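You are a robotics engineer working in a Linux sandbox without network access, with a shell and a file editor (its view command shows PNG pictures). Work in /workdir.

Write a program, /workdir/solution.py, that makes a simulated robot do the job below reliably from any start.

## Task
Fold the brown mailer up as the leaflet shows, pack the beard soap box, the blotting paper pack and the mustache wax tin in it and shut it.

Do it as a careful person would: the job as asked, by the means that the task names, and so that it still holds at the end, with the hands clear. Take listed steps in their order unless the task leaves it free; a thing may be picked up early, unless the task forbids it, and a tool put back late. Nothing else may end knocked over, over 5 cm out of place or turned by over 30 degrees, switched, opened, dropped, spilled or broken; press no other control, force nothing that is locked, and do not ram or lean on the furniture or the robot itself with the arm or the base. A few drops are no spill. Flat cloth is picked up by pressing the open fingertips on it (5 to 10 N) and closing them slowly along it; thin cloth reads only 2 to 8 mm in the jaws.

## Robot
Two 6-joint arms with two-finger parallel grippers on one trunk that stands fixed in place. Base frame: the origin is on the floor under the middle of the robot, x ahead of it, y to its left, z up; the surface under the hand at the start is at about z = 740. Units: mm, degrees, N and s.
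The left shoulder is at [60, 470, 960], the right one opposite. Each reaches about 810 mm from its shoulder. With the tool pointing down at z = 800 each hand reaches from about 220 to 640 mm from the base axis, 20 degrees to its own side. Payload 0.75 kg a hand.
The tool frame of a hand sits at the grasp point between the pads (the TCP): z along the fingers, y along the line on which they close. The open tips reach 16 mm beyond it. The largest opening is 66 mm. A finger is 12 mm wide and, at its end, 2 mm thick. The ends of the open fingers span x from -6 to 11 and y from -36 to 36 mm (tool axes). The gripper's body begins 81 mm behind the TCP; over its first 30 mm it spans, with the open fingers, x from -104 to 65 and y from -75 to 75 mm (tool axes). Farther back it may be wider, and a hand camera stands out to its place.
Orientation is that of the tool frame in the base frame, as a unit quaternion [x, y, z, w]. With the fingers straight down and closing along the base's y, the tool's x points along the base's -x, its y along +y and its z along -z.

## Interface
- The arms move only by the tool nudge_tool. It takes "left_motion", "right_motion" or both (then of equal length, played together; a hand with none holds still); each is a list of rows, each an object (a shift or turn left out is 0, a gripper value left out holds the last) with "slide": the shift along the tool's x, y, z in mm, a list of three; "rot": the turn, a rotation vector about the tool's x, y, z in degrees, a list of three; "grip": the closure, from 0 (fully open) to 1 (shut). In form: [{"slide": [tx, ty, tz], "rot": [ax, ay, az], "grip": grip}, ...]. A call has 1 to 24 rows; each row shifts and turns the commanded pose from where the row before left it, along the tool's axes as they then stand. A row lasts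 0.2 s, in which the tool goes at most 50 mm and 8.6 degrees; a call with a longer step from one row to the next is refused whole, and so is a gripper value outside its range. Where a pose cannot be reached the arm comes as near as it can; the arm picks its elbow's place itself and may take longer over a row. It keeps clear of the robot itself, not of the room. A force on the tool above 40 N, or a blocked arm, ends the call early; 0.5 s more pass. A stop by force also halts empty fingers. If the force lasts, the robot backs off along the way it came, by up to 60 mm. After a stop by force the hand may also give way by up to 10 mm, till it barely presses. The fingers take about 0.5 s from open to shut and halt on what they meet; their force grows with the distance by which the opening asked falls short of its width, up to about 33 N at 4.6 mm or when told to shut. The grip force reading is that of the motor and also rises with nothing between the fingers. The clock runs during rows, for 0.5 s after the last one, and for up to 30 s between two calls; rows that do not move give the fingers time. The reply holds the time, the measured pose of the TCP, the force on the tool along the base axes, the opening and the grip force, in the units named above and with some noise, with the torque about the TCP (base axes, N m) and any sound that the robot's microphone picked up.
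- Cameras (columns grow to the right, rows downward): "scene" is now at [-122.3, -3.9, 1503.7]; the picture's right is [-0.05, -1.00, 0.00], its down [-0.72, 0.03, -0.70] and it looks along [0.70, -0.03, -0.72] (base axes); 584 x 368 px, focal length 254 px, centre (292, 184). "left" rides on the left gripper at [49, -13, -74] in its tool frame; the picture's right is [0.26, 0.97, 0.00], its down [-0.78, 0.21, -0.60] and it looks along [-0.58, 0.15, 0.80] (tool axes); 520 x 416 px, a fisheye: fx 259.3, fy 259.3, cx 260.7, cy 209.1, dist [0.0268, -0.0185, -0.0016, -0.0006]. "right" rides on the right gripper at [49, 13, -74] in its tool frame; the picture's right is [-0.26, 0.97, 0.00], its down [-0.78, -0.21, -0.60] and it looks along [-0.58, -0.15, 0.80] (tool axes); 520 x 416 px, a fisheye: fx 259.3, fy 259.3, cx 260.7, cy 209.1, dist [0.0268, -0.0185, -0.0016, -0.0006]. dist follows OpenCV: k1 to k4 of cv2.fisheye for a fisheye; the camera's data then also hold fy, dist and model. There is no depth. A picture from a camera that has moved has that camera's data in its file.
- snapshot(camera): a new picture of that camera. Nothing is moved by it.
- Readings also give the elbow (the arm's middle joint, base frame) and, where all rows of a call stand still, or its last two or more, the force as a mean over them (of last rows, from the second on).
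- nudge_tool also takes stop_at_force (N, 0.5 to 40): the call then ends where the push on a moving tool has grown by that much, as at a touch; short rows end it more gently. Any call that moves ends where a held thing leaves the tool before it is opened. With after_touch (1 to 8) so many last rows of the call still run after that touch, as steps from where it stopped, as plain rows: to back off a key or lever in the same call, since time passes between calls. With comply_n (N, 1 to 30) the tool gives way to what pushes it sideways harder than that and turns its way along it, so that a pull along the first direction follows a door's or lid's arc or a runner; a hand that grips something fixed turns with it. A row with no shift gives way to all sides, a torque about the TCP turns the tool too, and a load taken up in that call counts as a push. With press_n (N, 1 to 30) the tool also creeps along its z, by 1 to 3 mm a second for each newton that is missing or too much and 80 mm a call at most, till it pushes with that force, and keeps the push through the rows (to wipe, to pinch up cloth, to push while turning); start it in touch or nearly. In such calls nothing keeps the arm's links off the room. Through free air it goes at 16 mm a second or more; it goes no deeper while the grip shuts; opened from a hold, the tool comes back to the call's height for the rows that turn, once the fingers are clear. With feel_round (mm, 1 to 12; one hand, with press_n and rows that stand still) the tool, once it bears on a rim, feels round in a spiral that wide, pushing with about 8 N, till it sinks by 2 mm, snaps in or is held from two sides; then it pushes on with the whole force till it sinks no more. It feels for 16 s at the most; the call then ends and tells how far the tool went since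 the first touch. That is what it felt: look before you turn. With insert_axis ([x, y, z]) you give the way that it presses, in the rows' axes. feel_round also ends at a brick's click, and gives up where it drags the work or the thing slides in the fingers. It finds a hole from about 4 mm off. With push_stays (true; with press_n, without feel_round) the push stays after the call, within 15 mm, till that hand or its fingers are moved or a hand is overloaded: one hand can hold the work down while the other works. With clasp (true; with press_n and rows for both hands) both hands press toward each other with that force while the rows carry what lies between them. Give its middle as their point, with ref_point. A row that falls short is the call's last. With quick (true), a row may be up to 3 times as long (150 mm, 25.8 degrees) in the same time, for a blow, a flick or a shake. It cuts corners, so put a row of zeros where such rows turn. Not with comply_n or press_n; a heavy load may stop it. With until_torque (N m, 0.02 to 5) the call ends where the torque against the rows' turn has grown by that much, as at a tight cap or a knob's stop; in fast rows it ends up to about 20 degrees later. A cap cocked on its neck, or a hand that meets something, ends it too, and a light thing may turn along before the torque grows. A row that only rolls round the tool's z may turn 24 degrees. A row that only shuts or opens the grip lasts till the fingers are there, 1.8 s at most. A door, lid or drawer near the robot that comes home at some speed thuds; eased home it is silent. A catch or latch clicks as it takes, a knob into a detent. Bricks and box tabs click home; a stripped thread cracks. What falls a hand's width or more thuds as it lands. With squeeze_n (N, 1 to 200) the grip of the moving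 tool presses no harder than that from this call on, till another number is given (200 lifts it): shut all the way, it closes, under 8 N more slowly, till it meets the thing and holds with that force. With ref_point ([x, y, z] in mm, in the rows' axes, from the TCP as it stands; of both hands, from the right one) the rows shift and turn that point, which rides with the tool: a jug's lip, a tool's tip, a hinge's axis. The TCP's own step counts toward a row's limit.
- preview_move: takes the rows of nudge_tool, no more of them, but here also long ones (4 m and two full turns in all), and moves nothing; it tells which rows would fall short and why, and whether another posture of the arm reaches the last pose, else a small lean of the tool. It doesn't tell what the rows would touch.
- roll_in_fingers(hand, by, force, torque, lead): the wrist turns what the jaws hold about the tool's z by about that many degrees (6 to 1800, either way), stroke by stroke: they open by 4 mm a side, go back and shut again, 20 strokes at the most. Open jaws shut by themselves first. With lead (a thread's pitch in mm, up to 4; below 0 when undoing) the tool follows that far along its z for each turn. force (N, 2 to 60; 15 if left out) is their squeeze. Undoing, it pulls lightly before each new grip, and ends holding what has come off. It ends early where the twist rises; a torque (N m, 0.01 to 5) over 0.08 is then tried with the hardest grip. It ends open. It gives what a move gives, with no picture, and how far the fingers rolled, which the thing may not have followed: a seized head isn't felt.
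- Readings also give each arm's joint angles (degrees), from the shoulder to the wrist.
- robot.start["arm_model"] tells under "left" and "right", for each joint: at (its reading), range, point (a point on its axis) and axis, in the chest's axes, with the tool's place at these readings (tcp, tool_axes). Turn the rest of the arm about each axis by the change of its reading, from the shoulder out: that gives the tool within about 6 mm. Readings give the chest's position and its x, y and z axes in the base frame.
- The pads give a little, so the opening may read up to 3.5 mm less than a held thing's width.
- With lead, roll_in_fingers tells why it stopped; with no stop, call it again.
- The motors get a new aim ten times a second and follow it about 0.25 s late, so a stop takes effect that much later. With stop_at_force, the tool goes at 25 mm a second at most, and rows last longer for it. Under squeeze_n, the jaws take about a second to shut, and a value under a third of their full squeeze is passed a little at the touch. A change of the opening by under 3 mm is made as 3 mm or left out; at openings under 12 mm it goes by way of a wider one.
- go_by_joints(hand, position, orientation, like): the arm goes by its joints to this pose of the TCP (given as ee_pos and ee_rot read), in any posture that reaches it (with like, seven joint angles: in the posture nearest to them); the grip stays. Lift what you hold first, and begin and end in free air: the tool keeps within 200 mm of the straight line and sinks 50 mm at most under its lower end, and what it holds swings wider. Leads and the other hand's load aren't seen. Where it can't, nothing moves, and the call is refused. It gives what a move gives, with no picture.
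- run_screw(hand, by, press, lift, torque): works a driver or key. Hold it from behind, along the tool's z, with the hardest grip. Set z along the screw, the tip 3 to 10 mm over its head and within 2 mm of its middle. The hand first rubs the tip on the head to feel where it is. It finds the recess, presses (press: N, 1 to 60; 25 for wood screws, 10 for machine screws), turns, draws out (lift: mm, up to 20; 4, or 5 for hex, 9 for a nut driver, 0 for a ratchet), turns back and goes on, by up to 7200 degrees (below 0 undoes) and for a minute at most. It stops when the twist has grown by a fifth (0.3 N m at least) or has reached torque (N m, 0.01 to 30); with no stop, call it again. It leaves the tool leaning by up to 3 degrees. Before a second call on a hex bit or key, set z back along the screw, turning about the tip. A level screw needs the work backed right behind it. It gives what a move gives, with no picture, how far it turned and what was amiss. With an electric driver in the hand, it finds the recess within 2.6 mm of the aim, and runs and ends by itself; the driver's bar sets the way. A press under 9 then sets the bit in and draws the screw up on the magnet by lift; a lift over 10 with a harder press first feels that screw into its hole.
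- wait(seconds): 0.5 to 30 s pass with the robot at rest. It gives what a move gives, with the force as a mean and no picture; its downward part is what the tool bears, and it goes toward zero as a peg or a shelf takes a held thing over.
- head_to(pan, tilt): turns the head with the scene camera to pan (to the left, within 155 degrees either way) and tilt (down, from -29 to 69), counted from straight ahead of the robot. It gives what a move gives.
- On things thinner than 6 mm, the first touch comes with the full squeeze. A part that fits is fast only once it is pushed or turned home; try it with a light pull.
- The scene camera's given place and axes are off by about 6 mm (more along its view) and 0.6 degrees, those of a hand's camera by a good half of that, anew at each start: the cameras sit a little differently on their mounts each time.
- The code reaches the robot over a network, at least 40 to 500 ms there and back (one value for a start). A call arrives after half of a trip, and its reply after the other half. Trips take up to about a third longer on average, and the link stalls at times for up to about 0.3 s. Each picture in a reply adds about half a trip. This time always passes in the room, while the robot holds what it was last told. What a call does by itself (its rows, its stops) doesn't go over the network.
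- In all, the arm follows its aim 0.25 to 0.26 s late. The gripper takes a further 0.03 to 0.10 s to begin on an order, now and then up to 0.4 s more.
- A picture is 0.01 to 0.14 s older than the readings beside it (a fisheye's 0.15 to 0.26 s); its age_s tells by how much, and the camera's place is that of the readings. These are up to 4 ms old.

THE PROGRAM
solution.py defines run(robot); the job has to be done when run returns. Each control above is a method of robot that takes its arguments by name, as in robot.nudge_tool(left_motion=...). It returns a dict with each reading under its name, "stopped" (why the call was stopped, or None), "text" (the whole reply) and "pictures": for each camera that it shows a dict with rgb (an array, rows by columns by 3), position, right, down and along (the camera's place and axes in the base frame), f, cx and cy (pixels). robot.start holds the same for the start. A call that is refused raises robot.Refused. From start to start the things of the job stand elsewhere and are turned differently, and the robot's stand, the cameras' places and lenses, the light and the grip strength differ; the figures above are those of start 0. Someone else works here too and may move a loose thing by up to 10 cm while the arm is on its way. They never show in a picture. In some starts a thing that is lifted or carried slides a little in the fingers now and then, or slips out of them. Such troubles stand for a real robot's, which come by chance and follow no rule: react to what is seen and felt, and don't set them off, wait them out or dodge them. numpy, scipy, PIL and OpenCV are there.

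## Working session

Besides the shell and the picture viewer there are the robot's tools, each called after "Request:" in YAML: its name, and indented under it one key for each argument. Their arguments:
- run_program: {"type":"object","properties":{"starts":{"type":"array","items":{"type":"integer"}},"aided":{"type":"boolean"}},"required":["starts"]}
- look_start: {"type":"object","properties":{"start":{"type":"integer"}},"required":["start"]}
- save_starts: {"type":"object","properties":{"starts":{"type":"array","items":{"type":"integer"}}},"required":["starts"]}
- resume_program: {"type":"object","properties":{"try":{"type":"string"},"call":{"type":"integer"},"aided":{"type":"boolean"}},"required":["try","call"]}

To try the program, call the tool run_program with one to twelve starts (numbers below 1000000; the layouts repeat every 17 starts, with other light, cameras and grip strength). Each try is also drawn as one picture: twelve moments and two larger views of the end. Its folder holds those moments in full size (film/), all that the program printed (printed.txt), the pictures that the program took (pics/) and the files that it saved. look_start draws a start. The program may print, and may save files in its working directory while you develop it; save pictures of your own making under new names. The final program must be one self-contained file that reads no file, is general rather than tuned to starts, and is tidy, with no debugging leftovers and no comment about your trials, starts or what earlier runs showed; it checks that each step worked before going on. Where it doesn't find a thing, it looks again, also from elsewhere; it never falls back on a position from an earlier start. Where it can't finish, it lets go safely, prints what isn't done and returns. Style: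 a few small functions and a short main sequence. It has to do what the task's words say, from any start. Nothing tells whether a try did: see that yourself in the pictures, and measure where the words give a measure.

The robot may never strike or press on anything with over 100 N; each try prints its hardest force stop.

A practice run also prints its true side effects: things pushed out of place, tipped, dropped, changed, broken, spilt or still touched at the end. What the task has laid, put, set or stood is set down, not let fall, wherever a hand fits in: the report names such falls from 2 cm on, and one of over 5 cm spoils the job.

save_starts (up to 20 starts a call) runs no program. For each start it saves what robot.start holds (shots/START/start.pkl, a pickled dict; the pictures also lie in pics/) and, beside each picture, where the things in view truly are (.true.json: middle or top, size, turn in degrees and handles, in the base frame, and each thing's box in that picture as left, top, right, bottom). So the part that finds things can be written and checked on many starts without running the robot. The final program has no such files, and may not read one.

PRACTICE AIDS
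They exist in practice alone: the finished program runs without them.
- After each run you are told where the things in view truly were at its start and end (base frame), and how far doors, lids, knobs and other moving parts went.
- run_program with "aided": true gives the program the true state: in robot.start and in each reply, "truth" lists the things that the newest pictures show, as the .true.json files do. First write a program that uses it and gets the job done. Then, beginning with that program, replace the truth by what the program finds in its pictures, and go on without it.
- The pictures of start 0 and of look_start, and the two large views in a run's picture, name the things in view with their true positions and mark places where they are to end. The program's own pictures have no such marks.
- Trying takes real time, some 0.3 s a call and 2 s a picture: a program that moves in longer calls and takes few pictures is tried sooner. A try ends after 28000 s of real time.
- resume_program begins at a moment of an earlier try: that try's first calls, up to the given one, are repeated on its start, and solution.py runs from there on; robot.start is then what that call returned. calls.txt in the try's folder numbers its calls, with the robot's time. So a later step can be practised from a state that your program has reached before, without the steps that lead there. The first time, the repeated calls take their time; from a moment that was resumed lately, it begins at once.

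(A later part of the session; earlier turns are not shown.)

```bash
cd /workdir && cat src/85_pack.py src/88_main.py src/55_things.py src/52_survey.py
```

```text
# ---------------------------------------------------------------- picking and placing

SLOT = {SOAP: (2, 48), TIN: (14, -49), PAPER: (-6, -2)}
GRASP_HEIGHT, TILT = 5.0, 15.0
HAND_BOXES = np.array([[(-14, -46, -15), (16, 46, 17)], [(-29, -62, -72), (31, 62, -15)], [(-116, -78, -230), (71, 78, -68)]])


def look_for(rig, camera, name):
    picture = rig.picture(camera)
    thing = find_thing(picture, rig.belief.camera(camera, picture), name)
    report(rig, camera, name, thing)
    return thing


def locate(rig, name):
    """Look for a thing from the head, then from each hand over several parts of the table."""
    thing = look_for(rig, "scene", name)
    for x, y in ((380, 400), (480, 260), (340, 200)):
        for hand, s in SIDE.items():
            if thing is None:
                rig.swing(hand, at(attitude(180), (x, y * s, 1000), OPENING))
                thing = look_for(rig, hand, name) or look_for(rig, "scene", name)
                rig.swing(hand, post(hand))
    if thing is None:
        raise Unfinished(f"the {name} is nowhere to be seen")
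    return thing


def bearing(hand, point):
    x, y = (point - shoulder(hand))[:2]
    return np.degrees(np.arctan2(y, x))


def grasp_way(thing, heading, tilt, gap=OPENING):
    return at(attitude(heading, tilt, heading + 180), thing.place + GRASP_HEIGHT * UP, gap)


def choose_grasp(rig, thing, tilts):
    """The hand, heading and tilt that reach a thing across its width with the most room."""
    poses = fold(rig.belief.angles())
    card = np.concatenate([apply(rig.belief.box() @ poses[n], EDGE_POINT[EDGE_PANEL == k]) for k, n in enumerate(NAMES)])
    ledge = [(175, y, 825) for y in range(-600, 600, 10)]
    obstacles = np.concatenate([card[card[:, 2] > TABLE + 6], ledge])
    headings = range(0, 360, 15) if thing.name == TIN else (thing.heading, thing.heading + 180)
    options = []
    for hand in SIDE:
        for heading in headings:
            for tilt in tilts:
                ways = [grasp_way(thing, heading, tilt).shifted(z * UP) for z in (0, 35, 70, 120)]
                inside = [apply(inv(way.tool), obstacles)[:, None] for way in ways]
                if all(room(hand, way.tool) > 0 for way in ways[:3]) and not any(
                        np.all((p > HAND_BOXES[:, 0]) & (p < HAND_BOXES[:, 1]), 2).any() for p in inside):
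                    twist = (SIDE[hand] * (heading - bearing(hand, thing.place))) % 360
                    score = min(room(hand, ways[0].tool), 8) - abs(tilt - TILT) - abs(twist - 70) / 20 + SIDE[hand] * thing.place[1] / 10
                    options.append((score, hand, heading, tilt))
    return max(options)[1:] if options else None


def pick(rig, thing, hand, heading, tilt):
    """Hover, look again and take hold. Returns the thing as it lay and the heading of the hand, or None."""
    arm = rig.arms[hand]
    rig.hands[hand].swing(grasp_way(thing, heading, tilt).shifted(150 * UP))
    for height in (70, 35):
        rig.go(hand, grasp_way(thing, heading, tilt).shifted(height * UP), step=25)
        seen = look_for(rig, hand, thing.name)
        turned = 0 if seen is None or thing.name == TIN else (seen.heading - heading + 90) % 180 - 90
        if seen is None or np.linalg.norm(seen.place - thing.place) > 30 or abs(turned) > 20:
            raise Unfinished(f"the {thing.name} is not where it was")
        thing, heading = seen, heading + turned
    way = grasp_way(thing, heading, tilt)
    rig.go(hand, way.shifted(8 * UP), step=10)
    rig.settle(hand, 1.5)
    rig.go(hand, way, step=5)
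    rig.grip(hand, 0)
    rig.carrying = True
    rig.go(hand, arm.way.shifted(30 * UP), step=10)
    check_hold(arm, thing)
    return thing, heading


def check_hold(arm, thing):
    if abs(arm.gap - thing.size[1] + 1) > 6:
        raise Unfinished(f"the {thing.name} is not in the fingers")


def carry(rig, hand, start, end, point, tilt):
    """Move a held thing level to a point, and there turn the hand to a heading the way that the wrist can go."""
    origin = apply(rig.arms[hand].way.tool, TIP)
    first, last = (start - bearing(hand, origin)) % 360, (end - bearing(hand, point)) % 360
    stages = [(place, first) for place in np.linspace(origin, point, 4)[1:]]
    stages += [(point, twist) for twist in np.linspace(first, last, 2 + int(abs(last - first) / 20))[1:]]
    headings = [bearing(hand, place) + twist for place, twist in stages]
    rig.go(hand, *[at(attitude(h, tilt, h + 180), place) for h, (place, _) in zip(headings, stages)])


def set_down(rig, hand, way, thing):
    """Lower a held thing until it stands, and let go."""
    arm = rig.arms[hand]
    rig.go(hand, way.shifted(12 * UP), step=10)
    rig.settle(hand, 1.5)
    check_hold(arm, thing)
    rig.feel(hand, way.shifted(8 * UP), 3.0, reach=20, step=1.2)
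    say('down', thing.name, arm.tip() - apply(way.tool, TIP), arm.gap, arm.force)
    rig.go(hand, arm.way.shifted(1 * UP))
    rig.carrying = False
    rig.grip(hand, thing.size[1] + 3)
    rig.go(hand, arm.way.shifted(-25 * arm.way.tool[:3, 2]), step=6)


def put_in(rig, hand, thing, heading):
    """Carry a held thing over the side wall and set it in its place, the hand leaning away from wall and lid."""
    hand = rig.hands[hand]
    u, v = SLOT[thing.name] * hand.mirror[:2]
    lean, tilt = 16 * np.round(v / 50), TILT + max(u - 4, 0) / 2
    stance = 0, np.hypot(tilt, lean), np.degrees(np.arctan2(-lean, -tilt))
    carry(rig, hand.name, heading, rig.belief.place()[2], apply(rig.belief.box(), (-40, 310 * hand.side, 35)), TILT)
    over = (-6, 175, 35), (-6, 150, 85), (-6, v - 1.5 * lean, 85)
    hand.go(*[hand.way(np.array(point), (0, TILT, 180)) for point in over], step=20)
    check_hold(hand.arm, thing)
    rig.look(hand.name)
    hand.go(hand.way(np.array([u - 4, v - lean, 60]), stance))
    set_down(rig, hand.name, hand.way(np.array([u, v, GRASP_HEIGHT + CARD / 2]), stance), thing)
    hand.go(hand.way(np.array([-6, v - 1.5 * lean, 90]), stance, hand.arm.way.gap))
    hand.leave((-15, 60, 80))


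def slide(rig, name, start, end):
    """Draw a thing in or beside the mailer to another place, with the fingertips on its top."""
    side = "left" if start[1] > -15 else "right"
    hand, stance, above = rig.hands[side], (20, 45, 110), (-10, 30, 50)
    if abs(start[1]) < FLOOR_V:
        rig.hands[OTHER[side]].hold_ridge()
        stance, above = (0, 20, 180), (-15, 0, 50)
    start, end = start * hand.mirror[:2], end * hand.mirror[:2]
    hand.land(start, stance, 8, above, height=42, reach=38)
    shift, rest = hand.along((*(end - start), 0)), hand.arm.way
    hand.go(rest.shifted(shift, force=rest.force + 0.5 * unit(shift)), step=6)
    watch(hand, hand)
    hand.leave((0, 0, 30), above)


def out_of_the_way(rig, place):
    """Whether a thing there is clear of the hands' work and of the blank on its way to the bench."""
    stages = np.linspace(rig.belief.place(), NEAR, 6)
    swept = np.concatenate([apply(box_at(stage), EDGE_POINT) for stage in stages])
    return abs(place[1]) > 335 and np.linalg.norm((swept - place)[:, :2], axis=1).min() > 50


def park(rig, thing, others):
    """Set a thing down beside the work, turned so that it is easy to take again."""
    grasp = choose_grasp(rig, thing, (15, 5, 25, 35, 45, -15, -25, -35, -45))
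    if grasp is None:
        raise Unfinished(f"no hand gets at the {thing.name}")
    hand, heading, tilt = grasp
    thing, heading = pick(rig, thing, hand, heading, tilt)
    places = [np.array([x, y * SIDE[hand], TABLE]) for x in range(300, 541, 20) for y in range(365, 486, 30)]
    place = min(places, key=lambda p: np.linalg.norm(p - thing.place) + 1000 * (not out_of_the_way(rig, p))
                + 10 * sum(max(0, 100 - np.linalg.norm(p - other.place)) for other in others))
    twist = (SIDE[hand] * (heading - bearing(hand, thing.place))) % 360
    end = bearing(hand, place) + SIDE[hand] * np.clip(twist, 50, 310)
    carry(rig, hand, heading, end, place + 35 * UP, tilt)
    set_down(rig, hand, at(attitude(end, tilt, end + 180), place + GRASP_HEIGHT * UP), thing)
    rig.hands[hand].leave((0, 0, 110))


def in_the_way(rig):
    things = [locate(rig, name) for name in SIZE]
    return [t for t in things if not out_of_the_way(rig, t.place)], things


def clear_bench(rig):
    near, things = in_the_way(rig)
    for thing in near:
        park(rig, thing, [t for t in things if t is not thing])
        things = [locate(rig, name) if name == thing.name else t for name, t in zip(SIZE, things)]


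def pack(rig, name, waiting):
    """Put a thing in the mailer. One that lies badly for that is first moved to where it lies better."""
    thing = locate(rig, name)
    grasp, (u, v, _) = choose_grasp(rig, thing, [TILT]), apply(inv(rig.belief.box()), thing.place)
    if grasp is not None:
        put_in(rig, grasp[0], *pick(rig, thing, *grasp))
    elif FLOOR_V < abs(v) < 190 and u < FLOOR_U:
        slide(rig, name, (u, v), (-30, 240 * np.sign(v)))
    else:
        park(rig, thing, [locate(rig, other) for other in waiting])


def place_inside(rig, name):
    """Where the last pictures show a thing in the mailer, or None. Walls hide parts of it, so each only tells a bearing."""
    weights, places = [], []
    for camera, picture in rig.pictures.items():
        view = rig.belief.camera(camera, picture)
        for place, _, _ in patches(picture, view, name, TABLE + CARD):
            place, eye = apply(inv(rig.belief.box()), [place, view[:3, 3]])[:, :2]
            if abs(place[0]) < FLOOR_U and abs(place[1]) < 80:
                weights.append(np.eye(2) - 0.98 * np.outer(unit(place - eye), unit(place - eye)))
                places.append(weights[-1] @ place)
    return np.linalg.solve(sum(weights), sum(places)) if len(places) > 1 else None


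def arrange(rig, names):
    """Draw back to its place what lies so far off that a wing or the next thing would come down on it."""
    for name in 2 * names:
        place = place_inside(rig, name)
        say('lies', name[:5], place)
        if place is not None and np.any(np.abs(place - SLOT[name]) > (16, 12 if name == PAPER else 5.5)):
            attempt(rig, f"shift the {name}", lambda: slide(rig, name, place, SLOT[name]))


# ---------------------------------------------------------------- the job

def withdraw(rig):
    """Both hands let go and stand back, the one that holds the mailer last."""
    rig.carrying = False
    for hand in sorted(rig.hands.values(), key=lambda hand: hand.way_out is not None):
        if hand.busy:
            hand.leave()


def attempt(rig, aim, step, goal=None):
    """Do a step, stand back and look. Returns whether the mailer is seen clearly."""
    try:
        step()
    except Unfinished as trouble:
        print(f"{aim}: {trouble}")
    withdraw(rig)
    clear = np.mean(survey(rig, goal)) > GOOD_FIT
    mark(rig, aim, '')
    return clear


def achieve(rig, aim, step, done, goal=None, tries=3):
    """Try a step until it shows to be done. The goal tells which hinges it moves, and to about where."""
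    if skip(rig, aim): return
    if not any(attempt(rig, aim, step, goal) and done() for _ in range(tries)):
        raise Unfinished(f"could not {aim}")


def folded(rig, least, *hinges):
    return lambda: all(rig.belief.angles()[name] > least for name in hinges)


def bring_to(rig, place):
    achieve(rig, f"bring the blank to {place[0]}", lambda: drag(rig, place), lambda: rig.belief.near(place, 12, 5), tries=4)


def fold_up(rig):
    left, right = rig.hands.values()
    bring_to(rig, NEAR)
    achieve(rig, "lift the lid", lambda: lift_lid(left, right), folded(rig, 25, "back"), {"back": 34, "lid": 2})
    bring_to(rig, BENCH)
    achieve(rig, "raise the front wall", lambda: fold_front(left, right), folded(rig, 80, "front"),
            {"front": 92, "left front ear": -35, "right front ear": -35}, 4)
    achieve(rig, "raise the back wall", lambda: fold_back(left, right), folded(rig, 80, "back"),
            {"back": 95, "lid": 2, "front": 84, "left back ear": -30, "right back ear": -30})
    for hand, holder in ((right, left), (left, right)):
        ears = f"{hand.name} front ear", f"{hand.name} back ear"
        achieve(rig, f"fold in the {hand.name} ears", lambda: fold_ears(hand, holder), folded(rig, 65, *ears),
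                {"front": 89, "back": 87, **dict.fromkeys(ears, 90)})
    for hand, holder in ((left, right), (right, left)):
        outer, top, inner, *ears = (f"{hand.name} {part}" for part in ("outer", "top", "inner", "front ear", "back ear"))
        achieve(rig, f"raise the {hand.name} wall", lambda: raise_side(hand, holder), folded(rig, 30, outer),
                {outer: 44, top: 10, inner: 10})
        achieve(rig, f"roll the {hand.name} wall", lambda: fold_side(hand, holder), folded(rig, 76, outer),
                {"front": 90, "back": 87, outer: 90, top: 85, inner: 92})
        rig.belief.expect(dict.fromkeys((outer, top, inner, *ears), 90), 1)
        achieve(rig, f"seat the {hand.name} wall", lambda: seat_side(hand), lambda: rig.clicks >= (2 if hand is left else 4))
        rig.belief.locked.update(dict.fromkeys(("front", "back", outer, *ears), 89.5))


def fill(rig):
    order = [SOAP, TIN, PAPER]
    for count, name in enumerate(order, 1):
        achieve(rig, f"pack the {name}", lambda: pack(rig, name, order[count:]),
                lambda: place_inside(rig, name) is not None, tries=6)
        if hasattr(rig, 'pictures'): arrange(rig, order[:count])


def shut(rig):
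    left, right = rig.hands.values()
    achieve(rig, "fold the tuck flap", lambda: fold_tuck(left, right), folded(rig, 50, "tuck"), {"tuck": 66, "lid": 2})
    for hand, holder in ((left, right), (right, left)):
        wing = f"{hand.name} wing"
        achieve(rig, f"fold the {wing}", lambda: fold_wing(hand, holder), folded(rig, 85, wing), {wing: 95, "lid": 0})
    achieve(rig, "shut the lid", lambda: shut_lid(left, right), folded(rig, 85, "lid"), {"lid": 90, "tuck": 89}, 1)


def job(rig):
    if not skip(rig, 'cal'):
        calibrate(rig)
        for hand in SIDE:
            rig.swing(hand, post(hand))
        mark(rig, 'cal')
    achieve(rig, "clear the bench", lambda: clear_bench(rig), lambda: not in_the_way(rig)[0], tries=5)
    fold_up(rig)
    fill(rig)
    shut(rig)


# ---------------------------------------------------------------- the things to pack

SOAP, PAPER, TIN = "beard soap box", "blotting paper pack", "mustache wax tin"
SIZE = {SOAP: (66, 42, 20), PAPER: (62, 38, 18), TIN: (41, 41, 19)}
HUE = {SOAP: -130, PAPER: 22, TIN: 124}
COMPASS = np.array([rz(a)[:2, 0] for a in range(0, 360, 15)])


class Sighting:
    """A thing as it lies: the middle of its foot, the heading of its length, and its length, width and height."""

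    def __init__(self, name, size, place, heading):
        self.name, self.size, self.place, self.heading = name, size, np.array(place, float), heading

    def corners(self):
        round_ = self.size[0] == self.size[1]
        foot = COMPASS if round_ else np.array([(1, 1), (1, 0), (1, -1), (-1, -1), (-1, 0), (-1, 1)])
        points = [(*(p * self.size[:2] / 2), z) for p in foot for z in (0, self.size[2])]
        return apply(pose(rz(self.heading), self.place), points)


def patches(picture, camera, name, level):
    """The patches of a thing's colour that could be it: where each lies, its pixels, and mm to a pixel there."""
    mask = picture.coloured(HUE[name], 0.04 if picture.white > 250 else 0.09)
    mask = cv2.morphologyEx(mask.astype(np.uint8), cv2.MORPH_CLOSE, np.ones((3, 3)))
    for contour in cv2.findContours(mask, cv2.RETR_EXTERNAL, cv2.CHAIN_APPROX_NONE)[0]:
        pixels = contour[:, 0].astype(float)
        ray = camera[:3, :3] @ picture.rays(pixels.mean(0))
        distance = (level + 10 - camera[2, 3]) / min(ray[2], -1e-3)
        place, scale = camera[:3, 3] + distance * ray - 10 * UP, distance / picture.focal[0]
        if 250 < cv2.contourArea(contour) * scale ** 2 < 8000 and 130 < place[0] < 800 and abs(place[1]) < 620:
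            yield place, pixels, scale


def find_thing(picture, camera, name, level=TABLE):
    """The thing's outline fitted to the patch of its colour; None unless all of it shows."""
    length, width, height = SIZE[name]
    lies = [(length, width, height)] + [(length, height, width), (width, height, length)] * (name != TIN)
    best, lowest = None, np.inf
    for place, pixels, scale in patches(picture, camera, name, level):
        extent = (pixels @ COMPASS.T).max(0) + 0.4

        def misfit(x, size):
            corners = Sighting(name, size, (x[0], x[1], level), x[2]).corners()
            return (picture.project(apply(inv(camera), corners)) @ COMPASS.T).max(0) - extent

        for size in lies:
            headings = sorted(range(0, 180, 15), key=lambda a: np.std(misfit([*place[:2], a], size)))
            fit = least_squares(misfit, [*place[:2], headings[0]], args=(size,), x_scale=(1, 1, 3), max_nfev=12)
            miss = np.sqrt(np.mean(fit.fun ** 2)) * scale / (1.2 + scale) * (1 if size == lies[0] else 2)
            if miss < min(lowest, 1.3):
                best, lowest = Sighting(name, size, (*fit.x[:2], level), fit.x[2]), miss
                best.miss = miss
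    return best


class Glimpse:
    """A picture as a grid of rays, to compare with guesses at the mailer's place and folds."""

    def __init__(self, picture, camera, step):
        rows, cols = np.mgrid[step:picture.dark.shape[0]:step, step:picture.dark.shape[1]:step].reshape(2, -1)
        card = picture.coloured(-55, 0.2)[rows, cols]
        self.origin, rays = camera[:3, 3], picture.rays(np.c_[cols, rows]) @ camera[:3, :3].T
        near = np.linalg.norm(np.cross(rays, (350, 0, TABLE) - self.origin), axis=1) < 400
        keep = near & (card | ~picture.dark[rows, cols])
        self.rays, self.card, self.shade = rays[keep], card[keep], np.log(picture.light[rows, cols])[keep]
        self.known = {}

    def misfit(self, poses):
        """Low where the panels cover what is brown, nothing else, and each is of one shade."""
        keys = [(k, panel.tobytes()) for k, panel in enumerate(poses)]
        self.known = {key: self.known[key] if key in self.known else depths(key[0], panel, self.origin, self.rays)
                      for key, panel in zip(keys, poses)}
        label = nearest(list(self.known.values()))
        covered = self.card & (label < 255)
        panel, shade = label[covered], self.shade[covered]
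        mean = np.bincount(panel, shade) / np.maximum(np.bincount(panel), 1)
        return np.sum(label < 255) - 2 * covered.sum() + 0.8 * np.minimum(((shade - mean[panel]) / 0.3) ** 2, 1).sum()


def search(glimpses, place, before, goal):
    """The place and hinge angles that suit the pictures best. Only the hinges of the goal may have changed."""
    def misfit(guess):
        place, angles = guess
        poses = [box_at(place) @ panel for panel in fold(angles).values()]
        if min(apply(panel, corners)[:, 2].min() for panel, corners in zip(poses, CORNERS)) < TABLE - 4:
            return np.inf
        surprise = sum(min(abs(angles[name] - goal[name]), 20) for name in goal)
        return sum(glimpse.misfit(poses) for glimpse in glimpses) + 0.5 * surprise

    def slide(place, angles, scale):
        steps = np.vstack([np.zeros(3), np.diag((1, 1, 0.4)), -np.diag((1, 1, 0.4))]) * scale
        for _ in range(8):
            last, (place, angles) = place, min(((place + step, angles) for step in steps), key=misfit)
            if np.all(place == last):
                break
        return place, angles

    def bend(place, angles, reach, step):
        for name in goal:
            tried = angles[name] + np.arange(-reach, reach + 1, step)
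            tried = tried[(tried > min(before[name], goal[name]) - 30) & (tried < max(goal[name], 90) + 3)]
            place, angles = min(((place, {**angles, name: a}) for a in (angles[name], *tried)), key=misfit)
        return place, angles

    def refine(place, angles):
        for scale in (32, 16, 8, 4):
            place, angles = slide(place, angles, scale)
        place, angles = bend(place, angles, 132, 12)
        for scale in (8, 4, 2):
            place, angles = bend(*slide(place, angles, scale), scale, scale)
        return place, angles

    starts = [(place, {**before, **goal})]
    if goal:
        starts.append(min((bend(place, angles, 132, 12) for angles in (before, {**before, **goal})), key=misfit))
    return min((refine(*start) for start in starts), key=misfit)


def interpret(belief, pictures, goal):
    """Bring the belief up to date with some pictures, after a step that should have led to these hinge angles."""
    glimpses = [Glimpse(p, belief.camera(name, p), 2 if name == "scene" else 5) for name, p in pictures.items()]
    place, angles = search(glimpses, belief.place(), belief.angles(), goal)
    belief.reset(belief.PLACE, place, (4, 4, 2))
    for name, angle in angles.items():
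        loose = name in goal or abs(angle) > 5 or name == "lid" and angles["back"] > 5
        belief.reset(belief.HINGE[name], angle, 2 if loose else 0.05)
    belief.expect(belief.locked, 0.3)
    return [belief.update(name, p, (4, 3, 2) if name == "scene" else (7, 4, 3)) for name, p in pictures.items()]


def survey(rig, goal=None):
    """Look at the mailer from the head and from each hand that is free. A poor fit puts every fold in doubt."""
    cameras = ["scene"] + [name for name, hand in rig.hands.items() if not hand.busy]
    rig.pictures = {name: rig.picture(name) for name in cameras}
    shares = interpret(rig.belief, rig.pictures, goal or {})
    if np.mean(shares) < GOOD_FIT:
        folds = {name: angle for name, angle in rig.belief.angles().items() if abs(angle) > 5}
        shares = interpret(rig.belief, rig.pictures, {**folds, **(goal or {})})
    return shares
```

```bash
cd /workdir && cat dev/rec.py dev/full.py dev/build.py; cat dev/ss dev/seg; ls dev
```

```text
import pickle as _pk, traceback as _tb
np.set_printoptions(precision=1,suppress=True,linewidth=170)
class Rec:
    def __init__(s,robot):
        s._r=robot; s.start=robot.start; s.Refused=robot.Refused; s.log=[]; s.n=0; s.truth={}; s._add('start',{},robot.start)
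    def _add(s,m,kw,r):
        d={k:v for k,v in r.items() if k not in('pictures',)}
        d['pictures']={}
        for c,p in r.get('pictures',{}).items():
            d['pictures'][c]={k:v for k,v in p.items() if k!='rgb'}
            d['pictures'][c]['png']=cv2.imencode('.png',p['rgb'])[1].tobytes()
        s.log.append((m,kw,d)); s.last=r
        for t in r.get('truth') or []: TRUTH[t['name']]=t
    def note(s,tag,**kw): s.log.append(('note',dict(tag=tag,call=s.n,**kw),{}))
    def __getattr__(s,m):
        f=getattr(s._r,m)
        def g(**kw):
            r=f(**kw); s.n+=1; s._add(m,kw,r)
            for l in r.get('text','').split('\n'):
                if 'click' in l or 'thud' in l or 'sound' in l or 'crack' in l: say('SOUND',l[:120])
            return r
        return g
REC=[None]
def note(tag,**kw): REC[0].note(tag,**kw)
_upd=Belief.update
def _update(s,name,picture,*a,**k):
    x0,c0=s.x.copy(),s.cov.copy(); r=_upd(s,name,picture,*a,**k); note('fit',name=name,x0=x0,cov0=c0,x=s.x.copy(),share=r,args=a,edges=s.edges); return r
Belief.update=_update
_mv=Rig.move
def _move(s,paths,*a,**k):
    try: _mv(s,paths,*a,**k)
    finally:
        for h in paths:
            A=s.arms[h]; note('moved',h=h,want=A.way.tool,tool=A.tool(),q=A.q.copy(),qd=s.belief.joints(h,A.way.tool),qc=inverse(h,A.command),heading=A.heading.copy(),trim=A.trim.copy(),force=A.way.force,ft=s.reply[h+'_ft_force'],box=s.belief.box())
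Rig.move=_move
def say(*a): note('say',text=' '.join(str(x) for x in a))
def short(n): return n[13:].replace('lid wing','wing').replace('wall top','top').replace(' wall','').replace(' flap','')
def truth(rig,cam='scene',tag=''):
    R=REC[0]; T=[]
    for c in cam.split():
        t=rig.robot.snapshot(camera=c).get('truth') or []; T+=t.get('things',t) if isinstance(t,dict) else t
    d={short(t['name']):t['now'] for t in T if 'now' in t}; b=[(*t['centre'],wrap(t['yaw']+90),t['tilt']) for t in T if t['name']=='brown mailer'][:1]
    bel=rig.belief.angles(); sh=lambda k:k.replace('left ','L').replace('right ','R').replace(' ear','E')
    note('state',label=tag,angles={**bel,**d},box=pose(rz(b[0][3]),np.add(b[0][:3],(0,0,.4))) if b else rig.belief.box(),**{h:(a.tool(),a.gap) for h,a in rig.arms.items()})
    say('T',tag,' '.join(f'{sh(k)} {d[k]:.0f}'+(f'({bel[k]:.0f})' if abs(bel[k]-d[k])>2.5 and SHOW_BELIEF else '') for k in HINGES if k in d and (abs(d[k])>1.5 or SHOW_BELIEF and abs(bel[k])>3)),'| box',*[f'{v:.0f}' for v in (b[0] if b else ())],'bel',rig.belief.x[Belief.BOX][[0,1,5]],'F',*[np.round(a.force).astype(int) for a in rig.arms.values()]); return d
SHOW_BELIEF=False
def where(rig,h,finger=0,tag=''):
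    A=rig.arms[h]; B=inv(rig.belief.box())
    say(tag,h,'tip',apply(B,A.tip(finger)),'want',apply(B@A.way.tool,TIP+(0,finger*A.way.gap/2,0)),'gap',A.gap,'F',rig.reply[h+'_ft_force'],[l for l in rig.reply['text'].split('\n') if 'sound' in l or 'hear' in l])
def checkpoint(rig,name):
    import base64
    st=dict(x=rig.belief.x,cov=rig.belief.cov,arms={h:{k:(v.__dict__ if k=='way' else v) for k,v in a.__dict__.items() if k!='belief'} for h,a in rig.arms.items()},extra={k:v for k,v in rig.__dict__.items() if k not in('robot','belief','arms','reply','seen')})
    note('checkpoint',name=name,state=_pk.dumps(st))
def restore(rig):
    st=_pk.loads(STATE); rig.belief.x,rig.belief.cov=st['x'],st['cov']; rig.__dict__.update(st['extra']); rig.reply=rig.robot.start
    for h,d in st['arms'].items():
        w=d.pop('way'); rig.arms[h].__dict__.update(d); rig.arms[h].way=Way(w['tool'],w['gap'],w['force'])
def run(robot):
    REC[0]=r=Rec(robot)
    try: main(r)
    except Exception as e: say('ERR',[f'{f.name}:{f.lineno}' for f in _tb.extract_tb(e.__traceback__)][1:],repr(e)[:200])
    finally: _pk.dump(r.log,open('log.pkl','wb'))
def now(rig,*names):
    t=rig.robot.last.get('truth') or []; d={short(x['name']):x['now'] for x in t if 'now' in x}; return [d.get(n) for n in names]
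def watch(hand,holder):
    w=hand.arm.way; B=inv(hand.rig.belief.box()); want=apply(B@w.tool,TIP)*hand.mirror
    say(*['-' if a is None else f'{a:.0f}' for a in now(hand.rig,*WATCH)],'| want',want.round().astype(int),'off',hand.tip()-want,'gap',round(hand.arm.gap),'F',(hand.arm.force*hand.mirror).round().astype(int),holder.arm.force.round().astype(int))
def true_things(rig): return {t['name']:t for t in (rig.robot.last.get('truth') or []) if t['name'] in SIZE}
def report(rig,camera,name,thing):
    t=true_things(rig).get(name)
    if thing is None: say('see',camera,name[:5],None)
    elif t and VERBOSE: say('see',camera,name[:5],'err',thing.place[:2]-t['centre'][:2],round((thing.heading-t['yaw']+90)%180-90)*(name!=TIN),'miss',round(thing.miss,1),'!'*(thing.size!=SIZE[name]))
def things(rig):
    b=[t for t in rig.robot.last.get('truth') or [] if t['name']=='brown mailer']; B=inv(pose(rz(b[0]['yaw']+90),b[0]['centre']) if b else rig.belief.box())
    say('things',*[f"{n[:5]} {apply(B,t['centre']).round()} yaw {(t['yaw']+np.degrees(np.arctan2(B[1,0],B[0,0]))+90)%180-90:.0f} tilt {t['tilt']}" for n,t in true_things(rig).items()])
VERBOSE=True

# ---- context 7
WATCH=[]
def print(*a): say('PRINT',*a)
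_skipping=[None]
def skip(rig,aim):
    if _skipping[0] is None: _skipping[0]=RESUME is not None
    if _skipping[0]:
        if aim==RESUME: _skipping[0]=False
        return True
    if aim==globals().get('STOP'): raise KeyError('stop')
    return False
TRUTH={}
def mark(rig,label,cam='scene'):
    if cam: rig.robot.snapshot(camera=cam)
    for t in rig.robot.last.get('truth') or []: TRUTH[t['name']]=t
    d={short(n):t['now'] for n,t in TRUTH.items() if 'now' in t}; b=TRUTH.get('brown mailer'); bel=rig.belief.angles()
    box=pose(rz(b['yaw']+90),np.add(b['centre'],(0,0,.4))) if b else rig.belief.box()
    note('state',label=label,angles={**bel,**d},belief=bel,place=rig.belief.place(),box=box,clicks=rig.clicks,things={n:TRUTH[n] for n in SIZE if n in TRUTH},**{h:(a.tool(),a.gap) for h,a in rig.arms.items()})
    say('T',label); checkpoint(rig,label)
def checkpoint(rig,name):
    st=dict(locked=rig.belief.locked,x=rig.belief.x,cov=rig.belief.cov,arms={h:{k:(v.__dict__ if k=="way" else v) for k,v in a.__dict__.items() if k!="belief"} for h,a in rig.arms.items()},
      hands={h:dict(busy=a.busy,way_out=a.way_out) for h,a in rig.hands.items()},extra={k:v for k,v in rig.__dict__.items() if k not in('robot','belief','arms','reply','seen','hands','pictures')})
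    note('checkpoint',name=name,state=_pk.dumps(st))
_restore=restore
def restore(rig):
    _restore(rig); rig.belief.locked=_pk.loads(STATE).get("locked",{})
    for h,d in _pk.loads(STATE).get('hands',{}).items(): rig.hands[h].__dict__.update(d)
_survey=survey
def survey(rig,goal=None):
    B=rig.belief; x,cov,prior=B.x.copy(),B.cov.copy(),B.angles(); n0=len(rig.robot.log)
    shares=_survey(rig,goal); names=list(rig.pictures); fresh={}
    for m,kw,r in rig.robot.log[n0:]:
        for t in r.get('truth') or []: fresh[t['name']]=t
    TRUTH.update(fresh); b=fresh.get('brown mailer'); true=np.array([*b['centre'][:2],wrap(b['yaw']+90)]) if b else None
    d={short(n):t['now'] for n,t in TRUTH.items() if 'now' in t}
    if b and not hasattr(rig,'bias'): rig.bias=B.place()-true
    note('survey',angles=d,prior=prior,true=true,things={n:TRUTH[n] for n in SIZE if n in TRUTH},x=x,cov=cov,names=names,goal=goal or {},post=B.angles(),shares=shares,err=B.place()-true-rig.bias if b else None)
    say('shares',*np.round(shares,2),'err',B.place()-true-rig.bias if b else '',*[f'{k} {d[k]:.0f}({B.angles()[k]:.0f})' for k in d if abs(d[k]-B.angles()[k])>5])
    return shares
def main(robot):
    rig=Rig(robot)
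    if STATE: restore(rig)
    job(rig)
VERBOSE=False
"""build.py exp.py [run start checkpoint]: make solution.py for an experiment; prints what resume_program needs"""
import sys,glob,pickle
s=''.join(open(f).read() for f in sorted(glob.glob('/workdir/src/[0-8]*.py')))
s+=open('/workdir/dev/rec.py').read()+'\n'+open(sys.argv[1]).read()
if len(sys.argv)>2:
    d=glob.glob(f'/workdir/runs/{int(sys.argv[2]):03d}_start{sys.argv[3]}')[0]
    L=pickle.load(open(d+'/log.pkl','rb')); c=[kw for m,kw,r in L if m=='note' and kw['tag']=='checkpoint' and kw['name']==sys.argv[4]][int(sys.argv[5]) if len(sys.argv)>5 else -1]
    total=sum(m not in('note','start') for m,_,_ in L); lines=open(d+'/calls.txt').read().strip().split('\n'); last=int(lines[-1].split()[0])
    s+=f'\nSTATE={c["state"]!r}\nRESUME={sys.argv[4]!r}\n'; print('resume',d,'call',c['call']+last-total)
else: s+='\nSTATE=None\nRESUME=None\n'
compile(s,'solution.py','exec'); open('/workdir/solution.py','w').write(s)
#!/bin/bash
python3 /workdir/dev/show.py "$@" | sed 's/np.float64//g'
#!/bin/bash
# seg RUN START 'from label' 'to label'
/workdir/dev/ss $1 $2 | awk -v a="T $3" -v b="T $4" 'index($0,a){f=1} f{print} index($0,b){if(f&&n++>=0&&!index($0,a))exit}' | cut -c1-170
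build.py
cal1.pkl
cal1.py
cal2.py
cal3.py
cal4.pkl
cal4.py
cal5.py
calls.py
d.py
dd
de
df
dfull.py
dry.py
e1.py
e10.py
e11.py
e12.py
e13.py
e14.py
e15.py
e16.py
e17.py
e18.py
e19.py
e2.py
e20.py
e21.py
e22.py
e23.py
e24.py
e3.py
e4.py
e5.py
e6.py
e7.py
e8.py
e9.py
e_cal.py
ed.py
fing.py
full.py
geo.py
kin.py
lib.py
lib0.py
mosaic.png
mosaic.py
moves.py
neg.py
ov.py
pk.py
poses004.pkl
rec.py
seg
series.py
show.py
ss
sum.py
sv.py
tr.py
true_poses.npy
view.py
```

View /workdir/runs/056_start54/film.png

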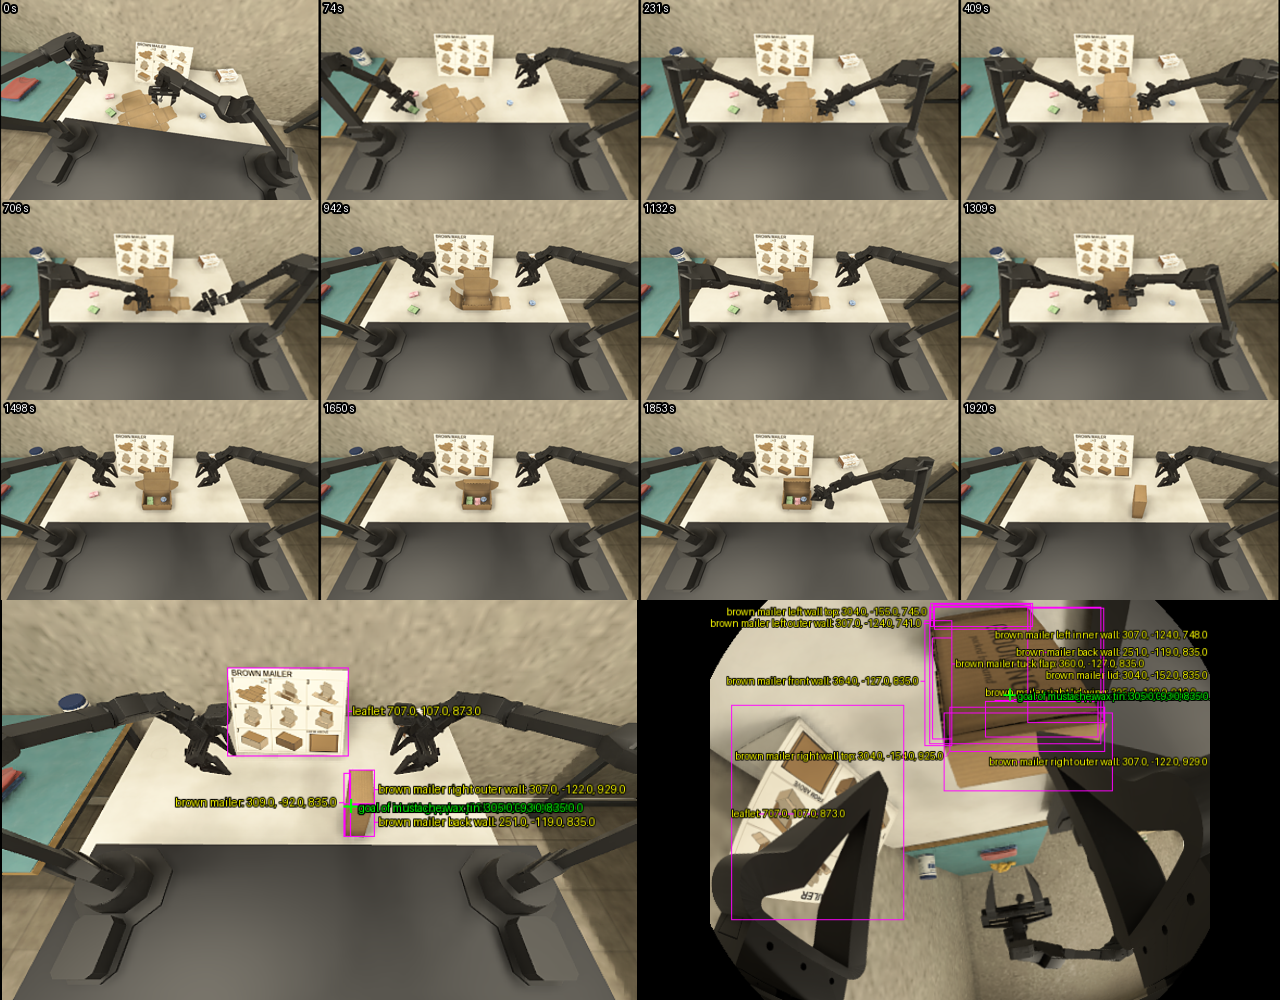

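```bash
cd /workdir && dev/ss 56 54 | tail -30 | cut -c1-200; cat dev/calls.py; tail -25 runs/056_start54/calls.txt | cut -c1-200
```

```text
[114] shares 0.92 0.88 0.85 err [-0.2 -1.2  0.7]
[114] T fold the tuck flap
[116] shares 0.76 0.8 err [-0.2 -0.7  0.3]
[116] 89 -4 65 156 | want [ 37  46 114] off [3.4 0.4 1. ] gap 0 F [-2  1  1] [ 2  1 20]
[116] 89 -1 65 92 | want [ 18  97 112] off [ 1.3  0.  -1.5] gap 0 F [-2  1  2] [-1  1 19]
[119] shares 0.86 0.83 0.86 err [-0.  -1.4  0.3]
[119] T fold the left wing
[121] shares 0.78 0.77 err [ 0.1 -0.8  0.5]
[121] 88 -4 65 157 | want [ 37  46 114] off [3.7 1.5 0.4] gap 0 F [-3  3  2] [ 1  1 18]
[121] 89 -1 65 93 | want [ 18  97 112] off [ 0.9 -0.3 -1.6] gap 0 F [-2  1  1] [ 0 -1 19]
[124] shares 0.81 0.76 0.86 err [ 0.6 -1.6  0.2]
[124] T fold the right wing
[126] shares 0.84 0.78 err [ 0.7 -1.6  0.1]
[126] 89 -1 65 92 93 90 | want [ 58  30 198] off [-1.5  1.5  0. ] gap 66 F [ 0 -1  1] [ 0  0 15]
[126] 90 1 83 92 93 90 | want [ 50  30 182] off [-2.3  1.1 -0.2] gap 66 F [ 4 -3  1] [ 0  0 15]
[126] 90 2 104 92 93 90 | want [ 49  30 167] off [-3.6  1.1 -2.4] gap 66 F [-1 -1  3] [ 1  0 16]
[126] 90 4 119 92 93 90 | want [ 35  30 153] off [-0.2  1.1  0.3] gap 40 F [ 2 -1  1] [ 0  0 16]
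[126] 91 14 116 92 93 90 | want [ 18  30 143] off [-3.2  1.1  1.5] gap 41 F [ 3 -2  4] [-2  0 16]
[126] - 29 115 92 93 90 | want [  1  30 128] off [-2.4  0.   3.1] gap 41 F [ 2 -2  6] [-2 -2 16]
[126] - 44 112 92 93 90 | want [-11  30 109] off [-4.2 -0.3  3.4] gap 45 F [ 1 -1  6] [-1 -1 16]
[126] - 54 115 92 93 90 | want [-16  30  96] off [-3.1  0.3  2.5] gap 46 F [-1 -2  5] [ 0 -2 17]
[126] - 68 114 92 93 90 | want [-18  30  87] off [-3.2  1.  -3. ] gap 50 F [-2  0  8] [ 1  0 14]
[126] - 76 105 92 93 90 | want [-21  30  78] off [-2.9  1.1 -2.3] gap 54 F [-2  0  7] [ 1  1 15]
[126] - 80 98 92 93 90 | want [-29  30  78] off [ 1.4  3.1 -3.8] gap 66 F [0 0 3] [-1 -1 16]
[126] - 90 90 92 93 89 | want [-31  30  72] off [ 1.1  4.1 -5.5] gap 66 F [ 2 -2  5] [ 0 -2 18]
[126] - 91 88 92 93 89 | want [-32  30  65] off [ 1.7  4.1 -0.4] gap 66 F [-1  5 15] [ 0 -1 17]
[126] - 92 88 92 93 89 | want [-32  30  64] off [2.1 4.1 0.2] gap 66 F [-1  4 26] [ 0 -1 17]
[129] shares 0.08 0.04 0.31 err [  -2.3  -43.6 -180.7] lid 91(30) left wing 88(95) tuck 88(33)
[129] T shut the lid
[129] ERR ['main:1871', 'job:1749', 'shut:1737', 'achieve:1688'] Unfinished('could not shut the lid')
"""calls.py run start 'text of a say' before after: the calls round a say"""
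import os,sys,pickle,glob,numpy as np
np.set_printoptions(precision=1,suppress=True,linewidth=170)
L=pickle.load(open(glob.glob(f'/workdir/runs/{int(sys.argv[1]):03d}_start{sys.argv[2]}')[0]+'/log.pkl','rb'))
i=[k for k,(m,kw,r) in enumerate(L) if m=='note' and kw['tag']=='say' and sys.argv[3] in kw['text']][int(sys.argv[6]) if len(sys.argv)>6 else 0]
idx=[k for k,(m,kw,r) in enumerate(L) if m!='note']; j=np.searchsorted(idx,i)
for n in range(j-int(sys.argv[4]),j+int(sys.argv[5])):
    m,kw,r=L[idx[n]]; hs=[h for h in('left','right') if h+'_motion' in kw]
    print(n,m[:5],*[f"{h[0]}{len(kw[h+'_motion'])}" for h in hs],*([f"| {np.array(r[h+'_ee_pos'])} F{np.array(r[h+'_ft_force']).round().astype(int)} g{r[h+'_finger_gap']:.0f}" for h in('left','right')] if 'left_ee_pos' in r else []),(r.get('stopped') or '')[:30],r.get('heard',''),*[f"box {t['centre']} {t['yaw']+90} t{t['tilt']}" for t in r.get('truth') or [] if t['name']=='brown mailer'],*[f"{t['name'][13:]} {t['now']}" for t in r.get('truth') or [] if t['name'][13:] in os.environ.get('W','').split(',')])
1120 1871.6 s nudge_tool
1121 1873.4 s nudge_tool
1122 1874.4 s nudge_tool
1123 1875.5 s nudge_tool
1124 1876.8 s nudge_tool
1125 1877.8 s nudge_tool
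1126 1878.9 s nudge_tool
1127 1880.2 s nudge_tool
1128 1885.8 s wait
1129 1887.5 s nudge_tool
1130 1888.8 s nudge_tool
1131 1890.2 s nudge_tool
1132 1893.9 s nudge_tool
1133 1897.7 s nudge_tool
1134 1898.6 s go_by_joints
1135 1900.1 s nudge_tool
1136 1901.3 s nudge_tool
1137 1902.8 s nudge_tool
1138 1908.1 s nudge_tool
1139 1913.4 s nudge_tool
1140 1918.4 s nudge_tool
1141 1919.3 s go_by_joints
1142 1919.5 s snapshot
1143 1919.7 s snapshot
1144 1920.0 s snapshot
```

```bash
cd /workdir && W="lid" python3 dev/calls.py 56 54 'T shut the lid' 19 0 | cut -c1-210; echo; W="lid" python3 dev/calls.py 56 53 'T shut the lid' 19 0 | cut -c1-210
```

```text
1126 nudge l2 r2 | [342.8  54.1 820.5] F[-1  5 15] g66 | [341.2 -85.5 815. ] F[ 0 -1 17] g0   box [370.0, 10.0, 741.0] -1.0 t0 lid 91.3
1127 nudge l3 r3 | [343.2  54.2 820.1] F[-1  4 26] g66 | [341.2 -85.6 815. ] F[ 0 -1 17] g0   box [370.0, 10.0, 741.0] -1.0 t0 lid 91.5
1128 wait | [343.2  54.4 820. ] F[ 0  3 24] g66 | [341.3 -85.7 815. ] F[-1  0 16] g0   box [370.0, 9.0, 741.0] -1.0 t0 lid 91.5
1129 nudge l5 | [343.   53.9 820.6] F[-2  5  8] g66 | [341.1 -85.6 815.1] F[ 0 -2 18] g0   box [370.0, 9.0, 741.0] -1.0 t0 lid 91.5
1130 nudge l3 | [340.5  51.2 829.7] F[ 0 -1 -2] g66 | [341.  -85.6 815.1] F[ 0 -2 18] g0   box [370.0, 9.0, 741.0] -1.0 t0 lid 91.5
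1131 nudge l4 | [340.1  49.9 890.8] F[-1  1 -2] g66 | [341.  -85.6 815.1] F[ 0 -1 17] g0   box [370.0, 9.0, 741.0] -1.0 t0 lid 91.5
1132 nudge l15 | [357.3 143.9 948.1] F[ 2 -3  0] g66 | [341.  -85.6 815.1] F[ 0 -1 16] g0   box [370.0, 9.0, 741.0] -1.0 t0 lid 91.5
1133 nudge l15 | [344.  229.4 989.7] F[ 1 -1 -1] g66 | [341.  -85.6 815.1] F[-1  0 17] g0   box [370.0, 9.0, 741.0] -1.0 t0 lid 91.4
1134 go_by | [344.1 229.3 990. ] F[0 1 0] g66 | [341.  -85.6 815.1] F[ 0  0 17] g0   box [370.0, 9.0, 741.0] -1.0 t0 lid 91.4
1135 nudge r4 | [344.4 229.4 990. ] F[0 0 0] g66 | [341.  -85.9 815.3] F[-1 -1  4] g0   box [370.0, 9.0, 741.0] -1.0 t0 lid 91.4
1136 nudge r3 | [344.5 229.3 990. ] F[ 0  0 -1] g66 | [340.6 -84.7 826.6] F[ 1  1 -3] g0   box [370.0, 7.0, 747.0] -1.0 t4 lid 91.4
1137 nudge r4 | [344.5 229.3 990. ] F[-1  0  0] g66 | [ 339.1 -117.7  872.9] F[ 2  2 -3] g0   box [366.0, -47.0, 772.0] -1.0 t19 lid 91.4
1138 nudge r23 | [344.7 229.  990.1] F[0 1 1] g66 | [ 339.3 -134.7  918.4] F[ 0  0 -4] g66   box [386.0, -32.0, 845.0] 41.0 t70 lid 91.4
1139 nudge r23 | [344.7 228.9 990.1] F[0 0 0] g66 | [ 342.8 -165.6  957.2] F[ 1  0 -2] g66   box [309.0, -92.0, 835.0] 175.0 t90 lid 91.1
1140 nudge r22 | [344.6 228.8 990. ] F[0 0 0] g66 | [ 346.2 -207.   988.8] F[ 1  0 -2] g66   box [309.0, -92.0, 835.0] 175.0 t90 lid 91.1
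1141 go_by | [344.6 228.8 990. ] F[ 0  0 -1] g66 | [ 347.4 -206.8  988.8] F[1 1 1] g66   box [309.0, -92.0, 835.0] 175.0 t90 lid 91.1
1142 snaps   box [309.0, -92.0, 835.0] 175.0 t90 lid 91.1
1143 snaps   box [309.0, -92.0, 835.0] 175.0 t90 lid 91.1
1144 snaps   box [309.0, -92.0, 835.0] 175.0 t90 lid 91.1

1139 nudge l2 r2 | [334.9  54.9 826. ] F[-2  3 14] g65 | [337.8 -83.3 815.7] F[-1  0 14] g0   box [361.0, 18.0, 741.0] 2.0 t0 lid 91.5
1140 nudge l3 r3 | [335.1  55.3 825.5] F[-2  3 25] g65 | [337.9 -83.4 815.7] F[ 0 -1 13] g0   box [361.0, 17.0, 741.0] 2.0 t0 lid 91.5
1141 wait | [334.6  55.7 825.3] F[-1  2 22] g66 | [337.9 -83.2 815.7] F[-2  0 14] g0   box [361.0, 17.0, 741.0] 2.0 t0 lid 91.5
1142 nudge l5 | [335.3  55.  826.3] F[-3  6  9] g66 | [337.9 -83.2 815.7] F[-1 -3 15] g0   box [361.0, 17.0, 741.0] 2.0 t0 lid 91.5
1143 nudge l3 | [334.3  51.9 836.4] F[ 0  0 -2] g66 | [337.8 -83.1 815.7] F[ 0 -2 15] g0   box [361.0, 17.0, 741.0] 2.0 t0 lid 91.5
1144 nudge l4 | [332.6  52.9 897.3] F[-1  0 -1] g66 | [337.8 -83.1 815.7] F[-2 -2 14] g0   box [361.0, 17.0, 741.0] 2.0 t0 lid 91.5
1145 nudge l15 | [356.7 144.  952. ] F[ 3 -3  0] g66 | [337.8 -83.1 815.7] F[-2 -1 14] g0   box [361.0, 17.0, 741.0] 2.0 t0 lid 91.4
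1146 nudge l15 | [350.2 228.  994.3] F[ 3 -2  0] g66 | [337.9 -83.1 815.7] F[-1 -1 14] g0   box [361.0, 17.0, 741.0] 2.0 t0 lid 91.4
1147 go_by | [349.8 227.9 994.3] F[-1  1  0] g66 | [337.9 -83.1 815.7] F[ 0 -1 14] g0   box [361.0, 17.0, 741.0] 2.0 t0 lid 91.4
1148 nudge r3 | [349.9 227.9 994.4] F[-2  0 -1] g66 | [337.8 -82.6 816. ] F[0 0 2] g0   box [361.0, 18.0, 741.0] 2.0 t0 lid 91.4
1149 nudge r3 | [350.1 227.8 994.5] F[-1  0  0] g66 | [338.2 -82.6 827.8] F[ 1  2 -2] g0   box [361.0, 18.0, 741.0] 2.0 t0 lid 91.4
1150 nudge r4 | [350.2 227.8 994.5] F[-1  0  1] g66 | [ 335.2 -114.7  876.1] F[ 2  1 -2] g0   box [361.0, 18.0, 741.0] 2.0 t0 lid 91.4
1151 nudge r23 | [350.6 227.6 994.7] F[-1  1  0] g66 | [ 339.5 -133.2  921.6] F[ 1  1 -2] g66   box [361.0, 18.0, 741.0] 2.0 t0 lid 91.4
1152 nudge r23 | [350.8 227.5 994.8] F[-1  0  0] g66 | [ 343.  -167.1  957.5] F[0 0 0] g66   box [361.0, 18.0, 741.0] 2.0 t0 lid 91.4
1153 nudge r22 | [350.9 227.4 994.8] F[1 1 0] g66 | [ 347.3 -209.   989.9] F[ 1  1 -2] g66   box [361.0, 18.0, 741.0] 2.0 t0 lid 91.4
1154 go_by | [351.  227.4 994.8] F[0 0 1] g66 | [ 347.7 -209.2  990. ] F[2 0 0] g66   box [361.0, 18.0, 741.0] 2.0 t0 lid 91.4
1155 snaps   box [361.0, 18.0, 741.0] 2.0 t0 lid 91.4
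1156 snaps   box [361.0, 18.0, 741.0] 2.0 t0 lid 91.4
1157 snaps   lid 91.4
```

```bash
cd /workdir && dev/ss 56 51 | grep -n -i "paper\|blott\|see " | cut -c1-200 | head -40; ls runs/056_start51/pics | tail -30
```

```text
3:[14] PRINT clear the bench: the blotting paper pack is not where it was
6:[22] see scene blott None
211:[116] PRINT pack the blotting paper pack: the blotting paper pack is not where it was
213:[119] T pack the blotting paper pack
214:[121] PRINT pack the blotting paper pack: the blotting paper pack is not where it was
216:[124] T pack the blotting paper pack
217:[126] PRINT pack the blotting paper pack: the blotting paper pack is not where it was
219:[129] T pack the blotting paper pack
220:[131] PRINT pack the blotting paper pack: the blotting paper pack is not where it was
222:[134] T pack the blotting paper pack
223:[136] PRINT pack the blotting paper pack: the blotting paper pack is not where it was
225:[139] T pack the blotting paper pack
226:[141] PRINT pack the blotting paper pack: the blotting paper pack is not where it was
228:[144] T pack the blotting paper pack
229:[144] ERR ['main:1871', 'job:1748', 'fill:1726', 'achieve:1688'] Unfinished('could not pack the blotting paper pack')
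914_left.json
914_left.png
915_right.json
915_right.png
947_scene.json
947_scene.png
948_left.json
948_left.png
949_right.json
949_right.png
950_scene.json
950_scene.png
954_left.json
954_left.png
956_left.json
956_left.png
967_left.json
967_left.png
982_scene.json
982_scene.png
983_left.json
983_left.png
984_right.json
984_right.png
985_scene.json
985_scene.png
988_right.json
988_right.png
990_right.json
990_right.png
```

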